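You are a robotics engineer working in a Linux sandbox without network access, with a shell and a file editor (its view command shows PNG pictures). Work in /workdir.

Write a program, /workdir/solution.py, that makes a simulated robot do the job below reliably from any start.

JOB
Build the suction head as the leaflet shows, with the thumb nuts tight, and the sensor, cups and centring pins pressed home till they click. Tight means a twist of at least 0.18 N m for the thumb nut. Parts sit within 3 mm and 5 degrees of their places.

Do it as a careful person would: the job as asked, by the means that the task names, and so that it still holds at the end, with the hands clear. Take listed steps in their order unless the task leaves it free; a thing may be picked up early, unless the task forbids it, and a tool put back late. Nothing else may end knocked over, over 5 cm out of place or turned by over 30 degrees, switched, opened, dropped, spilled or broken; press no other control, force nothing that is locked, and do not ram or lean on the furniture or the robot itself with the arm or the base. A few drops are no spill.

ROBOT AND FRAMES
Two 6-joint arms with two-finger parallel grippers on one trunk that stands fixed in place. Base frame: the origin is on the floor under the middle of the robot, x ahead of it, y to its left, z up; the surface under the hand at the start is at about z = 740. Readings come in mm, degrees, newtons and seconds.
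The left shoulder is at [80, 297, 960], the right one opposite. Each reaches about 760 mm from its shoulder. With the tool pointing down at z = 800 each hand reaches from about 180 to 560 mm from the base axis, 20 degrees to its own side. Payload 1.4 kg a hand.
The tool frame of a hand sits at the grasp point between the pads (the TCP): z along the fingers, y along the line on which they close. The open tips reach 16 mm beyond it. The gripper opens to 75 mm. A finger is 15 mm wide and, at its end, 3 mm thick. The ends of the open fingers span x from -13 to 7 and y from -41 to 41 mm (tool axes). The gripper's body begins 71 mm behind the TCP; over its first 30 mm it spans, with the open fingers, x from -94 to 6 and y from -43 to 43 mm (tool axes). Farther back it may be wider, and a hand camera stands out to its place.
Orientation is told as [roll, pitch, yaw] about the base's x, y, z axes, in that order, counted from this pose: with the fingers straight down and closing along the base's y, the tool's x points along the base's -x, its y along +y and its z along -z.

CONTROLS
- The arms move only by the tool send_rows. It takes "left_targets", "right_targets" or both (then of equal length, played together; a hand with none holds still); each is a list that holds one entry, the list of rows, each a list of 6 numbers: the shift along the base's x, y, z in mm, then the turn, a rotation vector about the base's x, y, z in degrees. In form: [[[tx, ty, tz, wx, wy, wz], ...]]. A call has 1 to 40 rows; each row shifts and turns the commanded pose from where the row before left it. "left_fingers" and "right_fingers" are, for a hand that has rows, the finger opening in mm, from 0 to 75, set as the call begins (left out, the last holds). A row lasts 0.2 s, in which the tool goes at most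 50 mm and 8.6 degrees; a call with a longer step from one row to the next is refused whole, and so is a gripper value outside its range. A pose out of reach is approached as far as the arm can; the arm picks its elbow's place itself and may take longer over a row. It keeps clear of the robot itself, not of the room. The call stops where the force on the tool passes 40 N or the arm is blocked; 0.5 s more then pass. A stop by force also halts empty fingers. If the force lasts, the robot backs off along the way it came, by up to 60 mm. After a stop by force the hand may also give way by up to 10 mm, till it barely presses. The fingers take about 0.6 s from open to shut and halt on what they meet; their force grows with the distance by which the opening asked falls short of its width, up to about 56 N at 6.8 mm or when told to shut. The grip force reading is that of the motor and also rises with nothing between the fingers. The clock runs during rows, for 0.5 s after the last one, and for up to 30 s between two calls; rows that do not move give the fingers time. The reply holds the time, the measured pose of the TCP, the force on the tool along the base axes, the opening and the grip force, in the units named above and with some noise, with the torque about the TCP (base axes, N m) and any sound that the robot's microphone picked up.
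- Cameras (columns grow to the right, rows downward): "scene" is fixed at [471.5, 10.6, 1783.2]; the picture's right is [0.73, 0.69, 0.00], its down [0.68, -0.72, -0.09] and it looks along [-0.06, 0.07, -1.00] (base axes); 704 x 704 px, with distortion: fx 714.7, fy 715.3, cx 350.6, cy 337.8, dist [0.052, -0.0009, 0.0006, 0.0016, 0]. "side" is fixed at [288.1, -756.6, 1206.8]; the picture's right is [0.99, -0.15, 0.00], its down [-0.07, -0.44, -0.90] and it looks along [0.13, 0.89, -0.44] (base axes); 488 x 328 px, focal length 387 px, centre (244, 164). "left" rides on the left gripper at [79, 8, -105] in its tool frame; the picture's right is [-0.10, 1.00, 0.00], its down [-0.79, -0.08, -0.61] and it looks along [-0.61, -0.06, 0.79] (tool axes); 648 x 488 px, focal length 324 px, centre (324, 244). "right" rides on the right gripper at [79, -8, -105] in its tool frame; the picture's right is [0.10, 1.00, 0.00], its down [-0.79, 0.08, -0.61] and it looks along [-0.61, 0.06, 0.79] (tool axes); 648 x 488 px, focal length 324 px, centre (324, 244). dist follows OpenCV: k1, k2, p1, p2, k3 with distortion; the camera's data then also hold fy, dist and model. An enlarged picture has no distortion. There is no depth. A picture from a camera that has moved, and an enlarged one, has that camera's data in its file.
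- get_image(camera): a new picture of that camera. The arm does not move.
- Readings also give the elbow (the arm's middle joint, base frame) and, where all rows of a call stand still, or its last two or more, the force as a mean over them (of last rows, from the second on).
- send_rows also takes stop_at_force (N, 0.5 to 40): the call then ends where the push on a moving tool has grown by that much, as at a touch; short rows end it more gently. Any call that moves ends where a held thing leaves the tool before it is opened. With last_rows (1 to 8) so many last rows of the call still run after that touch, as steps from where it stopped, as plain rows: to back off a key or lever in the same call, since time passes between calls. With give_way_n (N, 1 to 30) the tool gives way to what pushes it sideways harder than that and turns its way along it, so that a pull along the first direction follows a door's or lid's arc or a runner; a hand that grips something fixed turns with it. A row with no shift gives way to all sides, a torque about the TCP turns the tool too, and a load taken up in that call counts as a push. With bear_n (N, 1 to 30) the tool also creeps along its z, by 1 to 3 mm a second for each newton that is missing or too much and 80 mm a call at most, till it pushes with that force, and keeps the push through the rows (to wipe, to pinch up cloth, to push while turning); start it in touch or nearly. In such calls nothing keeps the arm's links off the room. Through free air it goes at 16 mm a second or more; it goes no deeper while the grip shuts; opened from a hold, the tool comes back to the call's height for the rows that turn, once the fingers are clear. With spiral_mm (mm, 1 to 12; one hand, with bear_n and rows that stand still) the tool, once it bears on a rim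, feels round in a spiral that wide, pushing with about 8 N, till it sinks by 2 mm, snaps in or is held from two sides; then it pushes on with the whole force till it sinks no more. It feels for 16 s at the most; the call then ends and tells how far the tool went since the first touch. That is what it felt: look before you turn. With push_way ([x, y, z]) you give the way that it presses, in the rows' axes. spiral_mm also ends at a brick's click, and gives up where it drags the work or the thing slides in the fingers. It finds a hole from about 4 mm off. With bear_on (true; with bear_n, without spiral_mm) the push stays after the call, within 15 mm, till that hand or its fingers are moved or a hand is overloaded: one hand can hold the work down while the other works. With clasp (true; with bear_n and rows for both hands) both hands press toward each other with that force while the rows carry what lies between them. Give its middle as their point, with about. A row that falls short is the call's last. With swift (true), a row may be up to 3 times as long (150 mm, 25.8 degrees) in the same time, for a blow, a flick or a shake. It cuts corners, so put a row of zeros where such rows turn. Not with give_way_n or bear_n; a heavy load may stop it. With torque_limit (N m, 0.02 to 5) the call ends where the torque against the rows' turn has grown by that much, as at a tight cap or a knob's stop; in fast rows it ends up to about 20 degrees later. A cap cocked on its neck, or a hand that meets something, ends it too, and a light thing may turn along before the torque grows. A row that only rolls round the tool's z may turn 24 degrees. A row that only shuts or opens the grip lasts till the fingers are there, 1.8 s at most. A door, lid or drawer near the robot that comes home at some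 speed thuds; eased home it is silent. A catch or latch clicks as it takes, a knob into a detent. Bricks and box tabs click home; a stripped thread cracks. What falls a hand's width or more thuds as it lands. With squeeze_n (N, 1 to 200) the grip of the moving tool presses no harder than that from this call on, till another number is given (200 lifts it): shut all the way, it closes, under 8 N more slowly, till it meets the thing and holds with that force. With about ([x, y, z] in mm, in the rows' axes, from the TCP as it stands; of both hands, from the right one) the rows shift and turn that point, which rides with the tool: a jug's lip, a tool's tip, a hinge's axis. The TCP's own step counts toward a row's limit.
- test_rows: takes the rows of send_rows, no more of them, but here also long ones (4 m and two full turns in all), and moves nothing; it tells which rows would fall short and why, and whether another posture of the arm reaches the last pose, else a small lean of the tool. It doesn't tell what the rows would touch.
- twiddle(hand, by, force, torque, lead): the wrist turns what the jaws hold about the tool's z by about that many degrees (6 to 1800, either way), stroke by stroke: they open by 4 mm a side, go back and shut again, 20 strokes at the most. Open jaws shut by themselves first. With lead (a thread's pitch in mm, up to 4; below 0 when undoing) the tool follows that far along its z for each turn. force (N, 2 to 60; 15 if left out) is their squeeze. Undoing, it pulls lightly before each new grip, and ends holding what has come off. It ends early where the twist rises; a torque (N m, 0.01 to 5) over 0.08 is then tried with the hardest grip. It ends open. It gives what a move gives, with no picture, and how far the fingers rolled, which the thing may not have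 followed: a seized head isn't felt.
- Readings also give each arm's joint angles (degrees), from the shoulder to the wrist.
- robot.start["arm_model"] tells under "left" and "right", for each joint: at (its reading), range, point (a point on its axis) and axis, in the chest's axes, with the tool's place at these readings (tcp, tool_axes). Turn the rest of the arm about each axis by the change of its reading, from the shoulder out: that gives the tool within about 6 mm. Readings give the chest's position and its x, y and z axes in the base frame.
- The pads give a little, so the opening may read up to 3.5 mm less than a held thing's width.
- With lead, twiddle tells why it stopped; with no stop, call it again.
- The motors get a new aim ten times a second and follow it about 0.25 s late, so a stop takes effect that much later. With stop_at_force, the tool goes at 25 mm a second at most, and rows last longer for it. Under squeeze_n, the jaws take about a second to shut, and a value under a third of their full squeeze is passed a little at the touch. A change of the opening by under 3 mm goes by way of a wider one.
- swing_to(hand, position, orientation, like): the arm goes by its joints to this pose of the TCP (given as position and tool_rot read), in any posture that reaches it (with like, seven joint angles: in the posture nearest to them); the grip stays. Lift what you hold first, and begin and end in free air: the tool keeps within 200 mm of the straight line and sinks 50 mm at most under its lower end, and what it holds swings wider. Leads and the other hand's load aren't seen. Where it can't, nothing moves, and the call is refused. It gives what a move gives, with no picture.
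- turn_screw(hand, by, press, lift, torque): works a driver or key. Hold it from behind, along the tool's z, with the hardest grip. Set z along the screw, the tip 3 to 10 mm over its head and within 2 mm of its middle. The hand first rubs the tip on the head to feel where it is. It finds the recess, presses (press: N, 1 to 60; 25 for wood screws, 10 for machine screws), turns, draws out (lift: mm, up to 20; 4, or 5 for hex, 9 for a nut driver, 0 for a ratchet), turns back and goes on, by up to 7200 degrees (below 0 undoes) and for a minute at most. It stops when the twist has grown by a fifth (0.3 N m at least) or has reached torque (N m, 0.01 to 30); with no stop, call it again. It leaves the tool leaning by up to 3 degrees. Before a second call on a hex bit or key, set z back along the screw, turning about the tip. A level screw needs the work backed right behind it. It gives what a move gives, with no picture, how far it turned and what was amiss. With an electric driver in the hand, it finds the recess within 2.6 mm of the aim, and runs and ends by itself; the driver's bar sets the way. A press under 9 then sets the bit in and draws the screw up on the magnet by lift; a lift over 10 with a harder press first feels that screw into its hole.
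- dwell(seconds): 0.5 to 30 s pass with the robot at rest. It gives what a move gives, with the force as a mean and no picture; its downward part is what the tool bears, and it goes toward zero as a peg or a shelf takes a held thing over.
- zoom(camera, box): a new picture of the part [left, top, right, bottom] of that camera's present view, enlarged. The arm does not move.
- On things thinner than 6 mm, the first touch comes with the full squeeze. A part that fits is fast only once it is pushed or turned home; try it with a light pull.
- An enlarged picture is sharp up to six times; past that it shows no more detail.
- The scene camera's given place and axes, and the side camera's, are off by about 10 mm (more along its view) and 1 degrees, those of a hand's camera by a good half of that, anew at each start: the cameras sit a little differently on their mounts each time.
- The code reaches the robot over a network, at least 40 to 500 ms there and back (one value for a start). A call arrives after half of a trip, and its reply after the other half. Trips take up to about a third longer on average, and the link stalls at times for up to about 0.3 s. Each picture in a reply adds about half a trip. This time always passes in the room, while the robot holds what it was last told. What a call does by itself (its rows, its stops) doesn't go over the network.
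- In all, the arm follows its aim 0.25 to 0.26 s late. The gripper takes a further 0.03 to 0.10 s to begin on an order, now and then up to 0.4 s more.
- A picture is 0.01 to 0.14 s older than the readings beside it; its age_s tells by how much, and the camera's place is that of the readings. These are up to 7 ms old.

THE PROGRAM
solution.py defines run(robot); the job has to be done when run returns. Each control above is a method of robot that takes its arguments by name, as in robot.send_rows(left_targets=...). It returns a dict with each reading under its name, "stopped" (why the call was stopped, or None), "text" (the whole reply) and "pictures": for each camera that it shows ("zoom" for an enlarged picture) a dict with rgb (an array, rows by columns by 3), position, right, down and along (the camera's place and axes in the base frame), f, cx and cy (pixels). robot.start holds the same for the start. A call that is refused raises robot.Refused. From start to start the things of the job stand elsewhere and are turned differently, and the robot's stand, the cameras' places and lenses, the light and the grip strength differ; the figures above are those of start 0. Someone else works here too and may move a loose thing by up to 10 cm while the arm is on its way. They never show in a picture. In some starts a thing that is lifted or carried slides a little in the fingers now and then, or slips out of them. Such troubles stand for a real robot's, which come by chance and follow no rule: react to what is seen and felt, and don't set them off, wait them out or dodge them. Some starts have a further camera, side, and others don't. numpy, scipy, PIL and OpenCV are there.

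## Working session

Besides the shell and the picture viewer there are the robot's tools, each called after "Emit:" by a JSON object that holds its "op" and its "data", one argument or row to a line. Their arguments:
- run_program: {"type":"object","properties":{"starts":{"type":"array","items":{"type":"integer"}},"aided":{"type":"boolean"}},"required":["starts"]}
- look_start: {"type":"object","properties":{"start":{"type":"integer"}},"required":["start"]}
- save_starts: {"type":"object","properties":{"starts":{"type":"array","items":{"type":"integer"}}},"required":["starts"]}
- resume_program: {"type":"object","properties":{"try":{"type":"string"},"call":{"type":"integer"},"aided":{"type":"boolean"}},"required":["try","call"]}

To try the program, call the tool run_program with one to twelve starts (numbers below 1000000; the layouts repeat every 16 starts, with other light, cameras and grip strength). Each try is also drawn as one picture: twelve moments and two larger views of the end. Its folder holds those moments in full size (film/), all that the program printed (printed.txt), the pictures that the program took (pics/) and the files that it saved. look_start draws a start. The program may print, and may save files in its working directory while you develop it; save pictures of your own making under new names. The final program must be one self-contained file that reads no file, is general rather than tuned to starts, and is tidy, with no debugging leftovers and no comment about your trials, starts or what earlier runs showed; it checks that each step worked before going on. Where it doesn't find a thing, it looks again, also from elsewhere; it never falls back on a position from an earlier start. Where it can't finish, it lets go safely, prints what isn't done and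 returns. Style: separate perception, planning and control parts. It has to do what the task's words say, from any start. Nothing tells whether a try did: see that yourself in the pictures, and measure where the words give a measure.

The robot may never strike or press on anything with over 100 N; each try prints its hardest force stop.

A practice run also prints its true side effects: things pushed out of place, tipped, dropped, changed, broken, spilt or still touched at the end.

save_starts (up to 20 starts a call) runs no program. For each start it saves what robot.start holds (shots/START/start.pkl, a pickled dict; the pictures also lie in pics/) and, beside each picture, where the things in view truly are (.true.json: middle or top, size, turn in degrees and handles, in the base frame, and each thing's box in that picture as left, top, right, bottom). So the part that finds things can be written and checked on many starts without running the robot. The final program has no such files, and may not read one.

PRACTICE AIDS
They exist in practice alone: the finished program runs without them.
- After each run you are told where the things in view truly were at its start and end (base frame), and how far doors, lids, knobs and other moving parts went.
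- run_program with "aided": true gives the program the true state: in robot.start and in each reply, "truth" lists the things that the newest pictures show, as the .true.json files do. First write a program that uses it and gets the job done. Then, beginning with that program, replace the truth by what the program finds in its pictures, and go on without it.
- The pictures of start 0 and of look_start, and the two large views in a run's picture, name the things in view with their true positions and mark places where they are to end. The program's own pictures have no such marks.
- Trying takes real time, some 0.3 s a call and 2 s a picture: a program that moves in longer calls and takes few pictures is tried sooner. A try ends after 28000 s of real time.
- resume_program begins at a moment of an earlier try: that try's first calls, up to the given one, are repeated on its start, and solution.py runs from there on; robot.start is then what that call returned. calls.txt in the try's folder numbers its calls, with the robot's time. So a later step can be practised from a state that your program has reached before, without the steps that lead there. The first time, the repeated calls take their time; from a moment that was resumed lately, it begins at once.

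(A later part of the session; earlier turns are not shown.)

```bash
cd /workdir && ls -la . src dev && cat b.sh && wc -l src/* dev/*.py
```

```text
.:
total 108
drwxr-xr-x  9 agent agent  4096 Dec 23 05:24 .
drwxr-xr-x 22 root  root   4096 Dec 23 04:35 ..
-rwxr-xr-x  1 agent agent   433 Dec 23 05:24 b.sh
drwxr-xr-x  2 agent agent  4096 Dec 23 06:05 dev
-rw-r--r--  1 agent agent   789 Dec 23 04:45 mont.py
drwxr-xr-x  2 agent agent  4096 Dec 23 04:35 pics
drwxr-xr-x 37 agent agent  4096 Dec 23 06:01 runs
drwxr-xr-x 18 agent agent  4096 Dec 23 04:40 shots
-rw-r--r--  1 agent agent 57516 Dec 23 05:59 solution.py
drwxr-xr-x  2 agent agent  4096 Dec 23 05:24 src
drwxr-xr-x  3 agent agent  4096 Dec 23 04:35 start0
drwxr-xr-x  2 agent agent  4096 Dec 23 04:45 v

dev:
total 552
drwxr-xr-x 2 agent agent   4096 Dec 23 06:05 .
drwxr-xr-x 9 agent agent   4096 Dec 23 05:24 ..
-rw-r--r-- 1 agent agent   3786 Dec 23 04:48 base.py
-rw-r--r-- 1 agent agent   3200 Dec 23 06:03 bundle.py
-rw-r--r-- 1 agent agent 406061 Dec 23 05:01 calib.pkl
-rw-r--r-- 1 agent agent   2066 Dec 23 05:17 cams.pkl
-rw-r--r-- 1 agent agent   1661 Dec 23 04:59 common.py
-rw-r--r-- 1 agent agent   2152 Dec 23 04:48 e1.py
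-rw-r--r-- 1 agent agent   1268 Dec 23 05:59 e10.py
-rw-r--r-- 1 agent agent    959 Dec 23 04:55 e2.py
-rw-r--r-- 1 agent agent    675 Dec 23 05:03 e3.py
-rw-r--r-- 1 agent agent    585 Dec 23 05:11 e4.py
-rw-r--r-- 1 agent agent   4696 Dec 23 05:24 e5.py
-rw-r--r-- 1 agent agent    994 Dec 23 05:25 e6.py
-rw-r--r-- 1 agent agent   1062 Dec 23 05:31 e7.py
-rw-r--r-- 1 agent agent   1969 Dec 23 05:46 e8.py
-rw-r--r-- 1 agent agent   2863 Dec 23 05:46 e9.py
-rw-r--r-- 1 agent agent   2440 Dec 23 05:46 harness.py
-rw-r--r-- 1 agent agent    960 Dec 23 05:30 lag.py
-rw-r--r-- 1 agent agent   1272 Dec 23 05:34 lag2.py
-rw-r--r-- 1 agent agent   1385 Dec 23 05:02 m_arm.py
-rw-r--r-- 1 agent agent    768 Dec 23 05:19 m_body.py
-rw-r--r-- 1 agent agent   1523 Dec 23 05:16 m_col.py
-rw-r--r-- 1 agent agent   2349 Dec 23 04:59 m_finger.py
-rw-r--r-- 1 agent agent   1833 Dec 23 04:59 m_frame.py
-rw-r--r-- 1 agent agent   1537 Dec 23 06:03 m_frame2.py
-rw-r--r-- 1 agent agent   3307 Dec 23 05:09 m_parts.py
-rw-r--r-- 1 agent agent   4418 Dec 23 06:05 m_parts2.py
-rw-r--r-- 1 agent agent   1342 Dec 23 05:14 m_tray.py
-rw-r--r-- 1 agent agent   2203 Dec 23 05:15 m_tray2.py
-rw-r--r-- 1 agent agent   1363 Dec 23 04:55 off.py
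-rw-r--r-- 1 agent agent   2011 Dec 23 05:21 t_arm.py
-rw-r--r-- 1 agent agent   1144 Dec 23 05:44 t_gamma.py
-rw-r--r-- 1 agent agent   1634 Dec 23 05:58 t_k.py
-rw-r--r-- 1 agent agent    764 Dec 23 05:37 t_lay.py
-rw-r--r-- 1 agent agent   1375 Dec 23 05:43 t_rel.py
-rw-r--r-- 1 agent agent   2014 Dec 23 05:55 t_tri.py

src:
total 76
drwxr-xr-x 2 agent agent  4096 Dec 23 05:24 .
drwxr-xr-x 9 agent agent  4096 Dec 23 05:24 ..
-rw-r--r-- 1 agent agent   416 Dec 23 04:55 a_head.py
-rw-r--r-- 1 agent agent 11526 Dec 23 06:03 b_geom.py
-rw-r--r-- 1 agent agent  5628 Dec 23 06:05 c_shapes.py
-rw-r--r-- 1 agent agent  9140 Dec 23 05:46 d_fit.py
-rw-r--r-- 1 agent agent  8240 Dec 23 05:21 f_arm.py
-rw-r--r-- 1 agent agent  3206 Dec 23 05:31 g_world.py
-rw-r--r-- 1 agent agent  4476 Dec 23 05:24 h_eyes.py
-rw-r--r-- 1 agent agent  5861 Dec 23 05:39 m_control.py
#!/bin/bash
# b.sh [dev files...] : builds solution.py
cd /workdir; for f in src/*.py; do cat $f; echo; done | cat -s > /tmp/s.py
python3 - "$@" <<'P'
import sys,re
s=''.join(open(f).read().rstrip('\n')+'\n\n\n' for f in sorted(__import__('glob').glob('/workdir/src/*.py'))).rstrip('\n')+'\n'
for f in sys.argv[1:]: s+=open('/workdir/dev/'+f+'.py').read()
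compile(s,'solution.py','exec'); open('/workdir/solution.py','w').write(s)
P
    14 src/a_head.py
   276 src/b_geom.py
   104 src/c_shapes.py
   178 src/d_fit.py
   171 src/f_arm.py
    76 src/g_world.py
    85 src/h_eyes.py
   131 src/m_control.py
    67 dev/base.py
    45 dev/bundle.py
    32 dev/common.py
    44 dev/e1.py
    13 dev/e10.py
    24 dev/e2.py
    16 dev/e3.py
    11 dev/e4.py
    66 dev/e5.py
    16 dev/e6.py
    14 dev/e7.py
    26 dev/e8.py
    33 dev/e9.py
    44 dev/harness.py
    15 dev/lag.py
    23 dev/lag2.py
    26 dev/m_arm.py
    13 dev/m_body.py
    20 dev/m_col.py
    38 dev/m_finger.py
    22 dev/m_frame.py
    18 dev/m_frame2.py
    39 dev/m_parts.py
    47 dev/m_parts2.py
    19 dev/m_tray.py
    24 dev/m_tray2.py
    26 dev/off.py
    23 dev/t_arm.py
    19 dev/t_gamma.py
    25 dev/t_k.py
     9 dev/t_lay.py
    21 dev/t_rel.py
    29 dev/t_tri.py
  1942 total
```

```bash
cd /workdir && cat src/a_head.py src/b_geom.py src/c_shapes.py src/d_fit.py
```

```text
"""Builds the suction head of the leaflet with two arms.

The parts of this file, in order: geometry, the shapes of the things, perception, the model of
the arms, planning, control, and the job itself. Lengths are in mm and angles in degrees.
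Poses are 4 x 4 matrices.
"""
import itertools
import math

import cv2
import numpy as np
from scipy.spatial import ConvexHull
from scipy.spatial.transform import Rotation

# ======================================================================================
# Geometry
# ======================================================================================

X, Y, Z = np.eye(3)


def unit(v):
    v = np.asarray(v, float)
    return v / max(np.linalg.norm(v), 1e-12)


def turn(vector):
    """Rotation matrix of a rotation vector in degrees."""
    return cv2.Rodrigues(np.radians(np.asarray(vector, float)))[0]


def turn_vector(R):
    return Rotation.from_matrix(R[:3, :3]).as_rotvec(degrees=True)


def turn_between(a, b):
    """The least rotation that takes direction a to direction b."""
    axis = np.cross(a, b)
    if np.linalg.norm(axis) < 1e-9:
        axis = np.cross(a, X if abs(unit(a)[0]) < 0.9 else Y)
    return turn(unit(axis) * angle(a, b))


def angle(a, b):
    return math.degrees(math.acos(np.clip(unit(a) @ unit(b), -1, 1)))


def heading(v):
    return math.degrees(math.atan2(v[1], v[0]))


def wrap(degrees, period=360.0):
    return (degrees + period / 2) % period - period / 2


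def pose(p=(0, 0, 0), R=None):
    T = np.eye(4)
    T[:3, 3] = p
    if R is not None:
        T[:3, :3] = R[:3, :3]
    return T


def inverse(T):
    return pose(-T[:3, :3].T @ T[:3, 3], T[:3, :3].T)


def apply(T, points):
    return np.asarray(points, float) @ T[:3, :3].T + T[:3, 3]


def shifted(T, by):
    return pose(T[:3, 3] + by, T)


def nudged(T, step, about=None):
    """T after a shift step[:3] and a turn step[3:] about a point (its own origin if none)."""
    about = T[:3, 3] if about is None else about
    R = turn(step[3:])
    return pose(R @ (T[:3, 3] - about) + about + step[:3], R @ T[:3, :3])


def step_between(A, B, about=None):
    """The step for which nudged(A, step, about) is B."""
    about = A[:3, 3] if about is None else about
    D = B @ inverse(A)
    return np.r_[apply(D, about) - about, turn_vector(D)]


def cross_matrix(v):
    return np.array([[0, -v[2], v[1]], [v[2], 0, -v[0]], [-v[1], v[0], 0]])


def lever(offset):
    """Maps a step about one point to the same step about a point that much farther on."""
    J = np.eye(6)
    J[:3, 3:] = -cross_matrix(offset) * math.pi / 180
    return J


def turned(covariance, R):
    """The covariance of a step, told in other axes."""
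    both = np.kron(np.eye(2), R[:3, :3])
    return both @ covariance @ both.T


def spread_of(shift, tilt, axes=np.eye(3)):
    """Covariance of a step whose parts along the given axes have these standard deviations."""
    return turned(np.diag(np.r_[np.ones(3) * shift, np.ones(3) * tilt] ** 2), axes)


class Lathe:
    """A body of revolution about z.

    The profile lists (radius, z) from the bottom up, with a third number where that corner is
    chamfered by so much. A chamfer of zero marks a soft bend, which shows only as an outline.
    rings are further circles that can be seen on it.
    """

    def __init__(self, profile, at=(0, 0, 0), rings=(), drawn=True):
        self.at, self.drawn = np.array(at, float), drawn
        self.rings = [(ring, "always", None) for ring in rings]
        bends = np.array([(0, profile[0][1]), *[p[:2] for p in profile], (0, profile[-1][1])], float)
        outline = []
        for before, bend, after, (_, _, *chamfer) in zip(bends, bends[1:], bends[2:], profile):
            ways = np.array([unit(bend - before), unit(after - bend)])
            if not chamfer or not chamfer[0]:
                outline.append(bend)
                self.rings.append((bend, "outline" if chamfer else "always", ways))
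                continue
            low, high = bend - chamfer[0] * ways[0], bend + chamfer[0] * ways[1]
            outline += [low, high]
            self.rings += [(low, "outline", np.array([ways[0], unit(high - low)])),
                           (high, "outline", np.array([unit(high - low), ways[1]])),
                           ((low + high) / 2, "crease", ways)]
        self.profile = np.array(outline)
        low, high = self.profile[:-1], self.profile[1:]
        walls = high[:, 1] > low[:, 1]
        self.r0, self.z0, self.z1 = low[walls, 0], low[walls, 1], high[walls, 1]
        self.slope = (high[walls, 0] - self.r0) / (self.z1 - self.z0)
        ring = np.array([[math.cos(a), math.sin(a), 0] for a in np.arange(12) * math.pi / 6])
        self.corners = np.vstack([ring * r + z * Z for r, z in bends[1:-1]]) + self.at

    def edges(self, eye, spacing):
        """Points on the rims and on the outline as seen from eye, with their tangents."""
        points, tangents = [], []
        e = eye - self.at
        for (r, z), shows, ways in self.rings:
            a = np.arange(max(10, int(2 * math.pi * r / spacing)))
            cos, sin = np.cos(2 * math.pi / len(a) * a), np.sin(2 * math.pi / len(a) * a)
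            if shows != "always":
                below, above = ways[:, 1:] * (e[0] * cos + e[1] * sin - r) - ways[:, :1] * (e[2] - z)
                keep = below * above < 0 if shows == "outline" \
                    else np.minimum(below, above) > 0.25 * np.linalg.norm(e)
                cos, sin = cos[keep], sin[keep]
            points.append(np.array([r * cos, r * sin, z + 0 * cos]).T)
            tangents.append(np.array([-sin, cos, 0 * cos]).T)
        for r, z0, z1, slope in zip(self.r0, self.z0, self.z1, self.slope):
            cosine = (r + slope * (e[2] - z0)) / max(math.hypot(e[0], e[1]), 1e-6)
            count = int((z1 - z0) / spacing + 0.5)
            if abs(cosine) > 0.97 or not count:
                continue
            rise = (np.arange(count) + 0.5) / count * (z1 - z0)
            for side in (-1, 1):
                a = math.atan2(e[1], e[0]) + side * math.acos(cosine)
                out = np.array([math.cos(a), math.sin(a), 0])
                points.append(np.outer(r + slope * rise, out) + np.outer(z0 + rise, Z))
                tangents.append(np.tile(unit(slope * out + Z), (count, 1)))
        return np.vstack(points) + self.at, np.vstack(tangents)

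    def hides(self, eye, points, grow):
        """Which sight lines from eye to the points pass through the body, grown by so much."""
        e = eye - self.at
        d = points - eye
        dz = np.where(np.abs(d[:, 2]) < 1e-6, 1e-6, d[:, 2])[:, None]
        ta, tb = (self.z0 - grow - e[2]) / dz, (self.z1 + grow - e[2]) / dz
        t0, t1 = np.maximum(np.minimum(ta, tb), 0), np.minimum(np.maximum(ta, tb), 1)
        r, dr = self.r0 + grow + self.slope * (e[2] - self.z0), self.slope * dz
        a = (d[:, :2] ** 2).sum(1)[:, None] - dr ** 2
        b = (d[:, :2] @ e[:2])[:, None] - r * dr
        c = e[:2] @ e[:2] - r ** 2
        middle = np.clip(-b / np.where(a > 1e-9, a, 1e-9), t0, t1)
        least = np.minimum.reduce([(a * t + 2 * b) * t + c for t in (t0, t1, middle)])
        return ((t0 < t1) & (least < 0)).any(1)

    def skin(self, spacing):
        """Points all over the surface."""
        outline = np.vstack([(0, self.profile[0, 1]), self.profile, (0, self.profile[-1, 1])])
        points = []
        for a, b in zip(outline, outline[1:]):
            for r, z in np.linspace(a, b, int(np.linalg.norm(b - a) / spacing) + 2)[:-1]:
                around = np.linspace(0, 2 * math.pi, int(2 * math.pi * r / spacing) + 2)[:-1]
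                points.append(np.c_[r * np.cos(around), r * np.sin(around), z + 0 * around])
        return np.vstack(points) + self.at

    def distance(self, points):
        """Distance of points from the body, roughly; below zero inside it."""
        p = points - self.at
        z = np.clip(p[:, 2:], self.z0, self.z1)
        out = np.hypot(p[:, :1], p[:, 1:2]) - self.r0 - self.slope * (z - self.z0)
        return np.where(out > 0, np.hypot(out, p[:, 2:] - z),
                        np.where(z == p[:, 2:], out, np.abs(p[:, 2:] - z))).min(1)


class Solid:
    """The convex hull of some corners."""

    def __init__(self, corners, lines=None, drawn=True):
        hull = ConvexHull(corners)
        self.corners = hull.points[hull.vertices]
        self.planes = np.unique(hull.equations.round(5), axis=0)
        self.faces = hull.points[hull.simplices]
        self.drawn = drawn
        if lines is None:
            lines = [hull.points[np.delete(face, k)]
                     for i, face in enumerate(hull.simplices) for k, j in enumerate(hull.neighbors[i])
                     if i < j and hull.equations[i, :3] @ hull.equations[j, :3] < 0.9]
        self.lines = np.array(lines, float)

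    def edges(self, eye, spacing):
        points, tangents = [], []
        for a, b in self.lines:
            count = max(1, int(np.linalg.norm(b - a) / spacing / 1.5))
            points.append(a + np.outer((np.arange(count) + 0.5) / count, b - a))
            tangents.append(np.tile(unit(b - a), (count, 1)))
        return np.vstack(points), np.vstack(tangents)

    def hides(self, eye, points, grow):
        height = self.planes[:, :3] @ eye + self.planes[:, 3] - grow
        rate = (points - eye) @ self.planes[:, :3].T
        t = -height / np.where(np.abs(rate) < 1e-9, 1e-9, rate)
        enter = np.where(rate < 0, t, 0).max(1)
        leave = np.where(rate >= 0, t, 1).min(1)
        return np.maximum(enter, 0) < np.minimum(leave, 1)

    def skin(self, spacing):
        points = []
        for face in self.faces:
            sides = np.linalg.norm(np.roll(face, 1, 0) - np.roll(face, 2, 0), axis=1)
            apex, b, c = np.roll(face, -sides.argmin(), 0)
            for share in np.linspace(0, 1, int(sides.max() / spacing) + 2):
                count = int(share * sides.min() / spacing) + 2
                points.append(apex + share * (np.linspace(b, c, count) - apex))
        return np.vstack(points)

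    def distance(self, points):
        return (points @ self.planes[:, :3].T + self.planes[:, 3]).max(1)


def box(xs, ys, zs, **more):
    return Solid(list(itertools.product(xs, ys, zs)), **more)


class Shape:
    """A rigid body made of lathes and solids."""

    def __init__(self, *pieces):
        self.pieces = pieces
        self.corners = np.vstack([piece.corners for piece in pieces])
        self.middle = (self.corners.min(0) + self.corners.max(0)) / 2
        self.radius = np.linalg.norm(self.corners - self.middle, axis=1).max()
        self._skins = {}

    def skin(self, spacing):
        """Points on the surface, about so far apart; the corners are among them."""
        if spacing not in self._skins:
            points = np.vstack([piece.skin(spacing) for piece in self.pieces])
            points = points[self.distance(points) > -0.5]
            points = points[np.argsort(-np.linalg.norm(points - self.middle, axis=1))]
            _, first = np.unique((points / (0.8 * spacing)).round(), axis=0, return_index=True)
            self._skins[spacing] = points[first]
        return self._skins[spacing]

    def edges(self, eye, spacing):
        found = [piece.edges(eye, spacing) for piece in self.pieces if piece.drawn]
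        return np.vstack([f[0] for f in found]), np.vstack([f[1] for f in found])

    def hides(self, eye, points, grow=-0.15):
        hidden = np.zeros(len(points), bool)
        d = points - eye
        t = np.clip(d @ (self.middle - eye) / (d * d).sum(1), 0, 1)
        near = np.linalg.norm(eye + d * t[:, None] - self.middle, axis=1) < self.radius + 3
        if near.any():
            hidden[near] = np.any([piece.hides(eye, points[near], grow) for piece in self.pieces], 0)
        return hidden

    def distance(self, points):
        return np.min([piece.distance(points) for piece in self.pieces], 0)


# ======================================================================================
# The shapes of the things. Each has its origin in the middle of its underside.
# ======================================================================================

SIDES = (-1, 1)
PLATE_TOP, SOCKET_TOP, DOWEL_TOP, STUD_TOP, TRAY_TOP = 14.0, 34.0, 26.0, 90.0, 12.0
STUDS = [(100.0 * i, 55.0 * j) for i in SIDES for j in SIDES]
BUSHINGS = [(102.5 * i, 0.0) for i in SIDES]
COLLAR, BLOCK_PLACE = (38.0, 0.0), (-28.0, 0.0)
BARBS, BAR_TOP, BARB_FOOT, BARB_TOP = (-55.0, 0.0, 55.0), 15.7, 24.0, 33.0
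SENSOR_HOLDER, PIN_HOLDERS = (95.0, -35.0), [(0.0, 30.0 * i) for i in SIDES]


def post(place, radius, low, high, chamfer=0.6):
    return Lathe([(radius, low), (radius, high, chamfer)], (*place, 0))


def tube(place, radius, bore, low, high, chamfer=0.5):
    return Lathe([(radius, low), (radius, high, chamfer)], (*place, 0), rings=[(bore, high)])


def hole(place, radius, z):
    return Lathe([(radius, z - 0.01, 0), (radius, z)], (*place, 0))


class Kind:
    """A sort of thing.

    A kind that is round looks the same however it is turned about z; the others look the same
    after half a turn, if at all. One that is reversible also looks the same upside down.
    """

    def __init__(self, name, *pieces, is_round=False, reversible=False):
        self.name, self.shape = name, Shape(*pieces)
        self.is_round, self.reversible = is_round, reversible
        self.height = self.shape.corners[:, 2].max()


FRAME = Kind("frame",
             *[box((-119.9, 119.9), (40 * s, 69.8 * s), (6.4, PLATE_TOP)) for s in SIDES],
             *[box(xs, (-40, 40), (6.4, PLATE_TOP)) for xs in ((-119.9, -85), (-66, 60), (85, 119.9))],
             *[Lathe([(3.95, PLATE_TOP), (3.95, 75.2), (3.95, 87.9, 0), (3.0, 89.8)], (*place, 0))
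               for place in STUDS],
             *[tube(place, 9.9, 5.2, PLATE_TOP, 33.8, 0.3) for place in BUSHINGS],
             tube(COLLAR, 10.85, 6.3, PLATE_TOP, SOCKET_TOP, 0.3),
             *[post((BLOCK_PLACE[0] + 19 * s, 0), 2.85, PLATE_TOP, DOWEL_TOP, 1.0) for s in SIDES])
SENSOR_TRAY = Kind("sensor tray", box((-145, 145), (-65, 65), (0, TRAY_TOP)),
                   *[post((x, 30 * s), 2.8, TRAY_TOP, 21) for x in (-110, -55, 0) for s in SIDES],
                   tube(SENSOR_HOLDER, 10.7, 6.4, TRAY_TOP, 31.7))
PIN_TRAY = Kind("pin tray", box((-145, 145), (-65, 65), (0, TRAY_TOP)),
                *[post((x, 30 * s), 4.0, TRAY_TOP, 26.4) for x in (55, 110) for s in SIDES],
                *[tube(place, 9.6, 5.4, TRAY_TOP, 31.5) for place in PIN_HOLDERS])
LEAFLET = Kind("leaflet", Solid([(x, 210 * s, z) for s in SIDES
                                 for x, z in ((0, 0), (148, 266), (152, 0))]))
SENSOR = Kind("sensor", Lathe([(5.9, 0), (5.9, 68), (5.9, 82, 0.7)]),
              is_round=True)
BLOCK = Kind("vacuum block", box((-28, 28), (-18, 18), (0, 30)),
             *[hole((19 * s, 0), 3.4, 30) for s in SIDES],
             *[tube((0, 9 * s), 5.0, 1.8, 37.8, 41) for s in SIDES],
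             *[Lathe([(5.5, 30), (5.5, 37)], (0, 9 * s, 0), drawn=False) for s in SIDES])
SLEEVE = Kind("spacer sleeve", Lathe([(9, 0), (9, 45)], rings=[(4.5, 0), (4.5, 45)]),
              is_round=True, reversible=True)
RAIL = Kind("cup rail", box((-115, 115), (-14, 14), (0, BAR_TOP)),
            *[hole((100 * s, 0), 4.6, BAR_TOP) for s in SIDES],
            *[Lathe([(6.7, BAR_TOP), (6.7, BARB_FOOT)], (x, 0, 0)) for x in BARBS],
            *[post((x, 0), 2.8, BARB_FOOT, BARB_TOP, 0.7) for x in BARBS])
NUT = Kind("thumb nut", Lathe([(8.7, 0), (8.7, 4.7), (13, 4.7), (13, 17)],
                              rings=[(4.4, 0), (4.4, 17)]), is_round=True)
CUP = Kind("suction cup", Lathe([(6.8, 0), (6.8, 9.5, 0), (11.2, 14), (7, 17.2, 0), (11.2, 21.5),
                                 (7, 24, 0), (12, 27.2, 0), (12, 28)]),
           is_round=True)
PIN = Kind("centring pin", Lathe([(5, 0), (5, 20), (7.5, 20), (7.5, 95.6, 0), (2, 112)]),
           is_round=True)
PLATFORM = Shape(box((-120, 160), (-430, 430), (790, 862)),
                 *[Lathe([(48, 862), (48, 1010)], (60, 300 * s, 0)) for s in SIDES],
                 Lathe([(35, 862), (35, 1500)], (-60, 0, 0)))

# The gripper, in the tool frame.
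FINGERTIP, WIDE_OPEN = 16.0, 75.0


def finger_shape(side):
    """One finger, with its pad on the plane y = 0. It is a plate that widens toward the palm."""
    stations = ((FINGERTIP, -6.1, 0, 2.85), (-10.7, -28.8, 0.7, 7.6), (-46.5, -63.5, 3.9, 22.5))
    tip, knee, root = np.array([[(x, side * y, z) for x in (6.3, back) for y in (inner, outer)]
                                for z, back, inner, outer in stations])
    return Shape(Solid(np.r_[tip, knee], lines=[(tip[1], knee[1]), (tip[2], knee[2]),
                                                (tip[0], tip[1]), (tip[0], tip[2])]),
                 Solid(np.r_[knee, root], lines=[(knee[1], root[1]),
                                                 (knee[2], (knee[2] + root[2]) / 2)]),
                 Solid([(x, side * y, z) for y in (4, 24)
                        for x, z in ((7, -46.5), (-64, -46.5), (-95, -54), (-95, -70), (7, -70))],
                       drawn=False))


FINGERS = [finger_shape(side) for side in SIDES]
PALM = Shape(box((-95, 7), (-43, 43), (-102, -64)), Lathe([(32, -165), (32, -100)], (-44, 0, 0)))
WRIST = Shape(box((-85, 30), (-45, 45), (-265, -150)))
CAMERA = Shape(box((65, 103), (-26, 26), (-133, -91)), box((0, 80), (-14, 14), (-135, -108)))


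def fingers_at(opening):
    return [(shape, pose(Y * side * (opening / 2 - 0.1))) for shape, side in zip(FINGERS, SIDES)]

# ======================================================================================
# Perception: pictures, and fitting shapes to their edges
# ======================================================================================

class View:
    """One picture with its lens. Things in it are told in the camera's own frame."""

    def __init__(self, picture):
        self.rgb = np.ascontiguousarray(picture["rgb"])
        self.f = float(picture["f"])
        self.centre = np.array([picture["cx"], picture["cy"]], float) - 0.5
        self.size = np.array(self.rgb.shape[1::-1])
        axes = np.c_[picture["right"], picture["down"], picture["along"]]
        self.told = pose(picture["position"], Rotation.from_matrix(axes).as_matrix())
        self.tone = cv2.GaussianBlur(self.rgb.astype(np.float32), (0, 0), 0.8)
        self._slopes = None

    def project(self, points):
        points = np.asarray(points, float)
        return self.f * points[..., :2] / np.maximum(points[..., 2:], 1e-3) + self.centre

    def ray(self, pixel):
        return np.r_[(np.asarray(pixel, float) - self.centre) / self.f, 1]

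    def holds(self, pixels, border=3):
        return ((pixels >= border) & (pixels <= self.size - 1 - border)).all(-1)

    def sample(self, image, pixels):
        pixels = np.asarray(pixels, np.float32)
        grid = pixels.reshape(len(pixels), -1, 2)
        values = cv2.remap(image, grid, None, cv2.INTER_LINEAR, borderMode=cv2.BORDER_REPLICATE)
        return values.reshape(pixels.shape[:-1] + image.shape[2:])

    def slopes(self):
        """How clear an edge each pixel lies on, for eight directions of the edge's normal."""
        if self._slopes is None:
            soft = cv2.GaussianBlur(16 * np.sqrt(self.tone + 6), (0, 0), 0.8)
            gx, gy = (cv2.Sobel(soft, cv2.CV_32F, k, 1 - k, scale=1 / 8) for k in (1, 0))
            xx, xy, yy = (gx * gx).sum(2), (gx * gy).sum(2), (gy * gy).sum(2)
            power = xx + yy + 1e-6
            clear = power / (power + 16)
            self._slopes = np.empty((8,) + power.shape, np.uint8)
            for k in range(8):
                c, s = math.cos(k * math.pi / 8), math.sin(k * math.pi / 8)
                share = (c * c * xx + 2 * c * s * xy + s * s * yy) / power
                self._slopes[k] = 255 * clear * share ** 6
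        return self._slopes


def visible_edges(view, shape, T, screens=(), spacing=5.0):
    """Edge points of a shape at T that the camera sees: places, pixels and normals in the picture.

    screens are (shape, pose) of the things that may stand in front of it.
    """
    eye = inverse(T)[:3, 3]
    step = spacing * max(np.linalg.norm(eye - shape.middle), 60) / view.f
    local, tangents = shape.edges(eye, step)
    points = apply(T, local)
    keep = (points[:, 2] > 25) & view.holds(view.project(points))
    local, tangents, points = local[keep], tangents[keep], points[keep]
    keep = ~shape.hides(eye, local)
    for other, at in screens:
        if keep.any():
            back = inverse(at)
            keep[keep] = ~other.hides(back[:3, 3], apply(back, points[keep]), 0.8)
    points, tangents = points[keep], tangents[keep] @ T[:3, :3].T
    pixels = view.project(points)
    along = view.project(points + 0.01 * tangents) - pixels
    along /= np.linalg.norm(along, axis=1, keepdims=True) + 1e-12
    return points, pixels, np.c_[-along[:, 1], along[:, 0]]


def edge_candidates(view, pixels, normals, reach, count=4):
    """The clearest edges across each pixel: their offsets along the normal and their weights."""
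    offsets = np.arange(-reach - 2, reach + 3)
    line = pixels[:, None] + offsets[:, None] * normals[:, None]
    along = np.c_[normals[:, 1], -normals[:, 0]][:, None]
    tones = sum(view.sample(view.tone, line + k * along) for k in (-1.5, 0, 1.5)) / 3
    slope = np.linalg.norm(tones[:, 2:] - tones[:, :-2], axis=2) / 2
    left, mid, right = slope[:, :-2], slope[:, 1:-1], slope[:, 2:]
    peaks = np.where((mid >= left) & (mid > right), mid, 0)
    best = np.argsort(-peaks, axis=1)[:, :count]
    left, mid, right, peak = (np.take_along_axis(a, best, 1) for a in (left, mid, right, peaks))
    where = best - reach + np.clip((left - right) / (2 * (left - 2 * mid + right) - 1e-9), -0.5, 0.5)
    peak *= 8 / np.sqrt(np.take_along_axis(tones[:, 2:-2].mean(2), best, 1) + 6)
    return where, peak ** 2 / (peak ** 2 + 3.5 ** 2) * (peak > 1.2)


class Sighting:
    """What a fit found: the pose, how well the edges bear it out and how much they tell.

    information is the inverse covariance of a step about the point `about`.
    """

    def __init__(self, T, about, information, support, count):
        self.T, self.about, self.information = T, about, information
        self.support, self.count = support, count


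def fit(views, things, T, spread, screens=(), reach=8, about=None, rounds=3, expected=None):
    """Fits the pose T of a group of things, each (shape, pose in the group), to the views' edges.

    All views are from one camera at one place. spread is the covariance of the likely step from
    the expected pose (T if none), about the point `about`; reach is how many pixels off the edges
    may be at T.
    """
    start, prior = T if expected is None else expected, np.linalg.inv(spread)
    if about is None:
        about = apply(start @ things[0][1], things[0][0].middle)
    anchor = apply(inverse(start), about)
    finest = max(view.f for view in views)
    found = Sighting(T, about, np.zeros((6, 6)), 0.0, 0)
    for stage in range(rounds):
        now = reach * (3.0 / reach) ** (stage / max(rounds - 1, 1)) if reach > 3 else 3
        rows = []
        for view in views:
            span = max(3, int(now * view.f / finest + 0.5))
            for k, (shape, at) in enumerate(things):
                others = [(s, T @ a) for j, (s, a) in enumerate(things) if j != k]
                points, pixels, normals = visible_edges(view, shape, T @ at, others + list(screens))
                if len(points):
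                    where, weight = edge_candidates(view, pixels, normals, span)
                    where += ((pixels - view.centre) * normals).sum(1)[:, None]
                    rows.append((apply(inverse(T), points), normals, where, weight,
                                 np.full(len(points), view.f), np.full(len(points), span)))
        if not rows:
            return found
        local, normals, where, weight, f, span = (np.concatenate(a) for a in zip(*rows))
        for width in (0.55, 0.45, 0.36, 0.3, 0.25):
            p, centre = apply(T, local), apply(T, anchor)
            flat = (p[:, :2] * normals).sum(1) / p[:, 2]
            miss = where - (f * flat)[:, None]
            sigma = np.maximum(span * width, 0.9)[:, None]
            likely = weight * np.exp(-0.5 * (miss / sigma) ** 2)
            total = likely.sum(1)
            trust = total / (total + 0.15)
            miss = (likely * miss).sum(1) / (total + 1e-9)
            slope = np.c_[normals, -flat] * (f / p[:, 2])[:, None]
            J = np.c_[slope, np.cross(p - centre, slope) * math.pi / 180]
            weighted = J * (trust / (2.0 * sigma[:, 0]) ** 2)[:, None]
            information = weighted.T @ J
            step = np.linalg.solve(information + prior,
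                                   weighted.T @ miss - prior @ step_between(start, T, about))
            T = nudged(T, step, centre)
        found = Sighting(T, apply(T, anchor), information, float(likely.max(1).mean()), len(local))
    return found


def search(view, things, T, screens=(), reach=30, rolls=(0,), keep=3):
    """Slides and rolls the picture of a group of things over a view; gives the best poses."""
    parts = [visible_edges(view, shape, T @ at, screens, 7.0) for shape, at in things]
    points, pixels, normals = (np.concatenate(a) for a in zip(*parts))
    if len(points) < 8:
        return [T]
    every = max(1, len(points) // 300)
    pixels, normals = pixels[::every], normals[::every]
    stride = max(1, int(reach / 14))
    kernel = np.ones((2 * (stride // 2) + 3,) * 2, np.uint8)
    maps = np.array([cv2.blur(cv2.dilate(s, kernel), (3, 3)) for s in view.slopes()])
    shifts = np.arange(-(reach // stride), reach // stride + 1, dtype=int) * stride
    middle, peaks = pixels.mean(0), []
    for roll in rolls:
        R = turn(roll * Z)[:2, :2]
        u, v = ((pixels - middle) @ R.T + middle).round().astype(int).T
        way = np.round(np.arctan2(*(normals @ R.T).T[::-1]) / (math.pi / 8)).astype(int) % 8
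        rows = np.clip(v[:, None] + shifts, 0, view.size[1] - 1)[:, :, None]
        columns = np.clip(u[:, None] + shifts, 0, view.size[0] - 1)[:, None, :]
        score = maps[way[:, None, None], rows, columns].mean(0, dtype=np.float32)
        for i, j in zip(*np.nonzero(score == cv2.dilate(score, np.ones((5, 5), np.uint8)))):
            peaks.append((-score[i, j], roll, shifts[j], shifts[i]))
    poses = []
    for _, roll, du, dv in sorted(peaks)[:keep]:
        ray = unit(view.ray(middle))
        R = turn_between(ray, view.ray(middle + (du, dv))) @ turn(ray * roll)
        poses.append(pose(R=R) @ T)
    return poses
```

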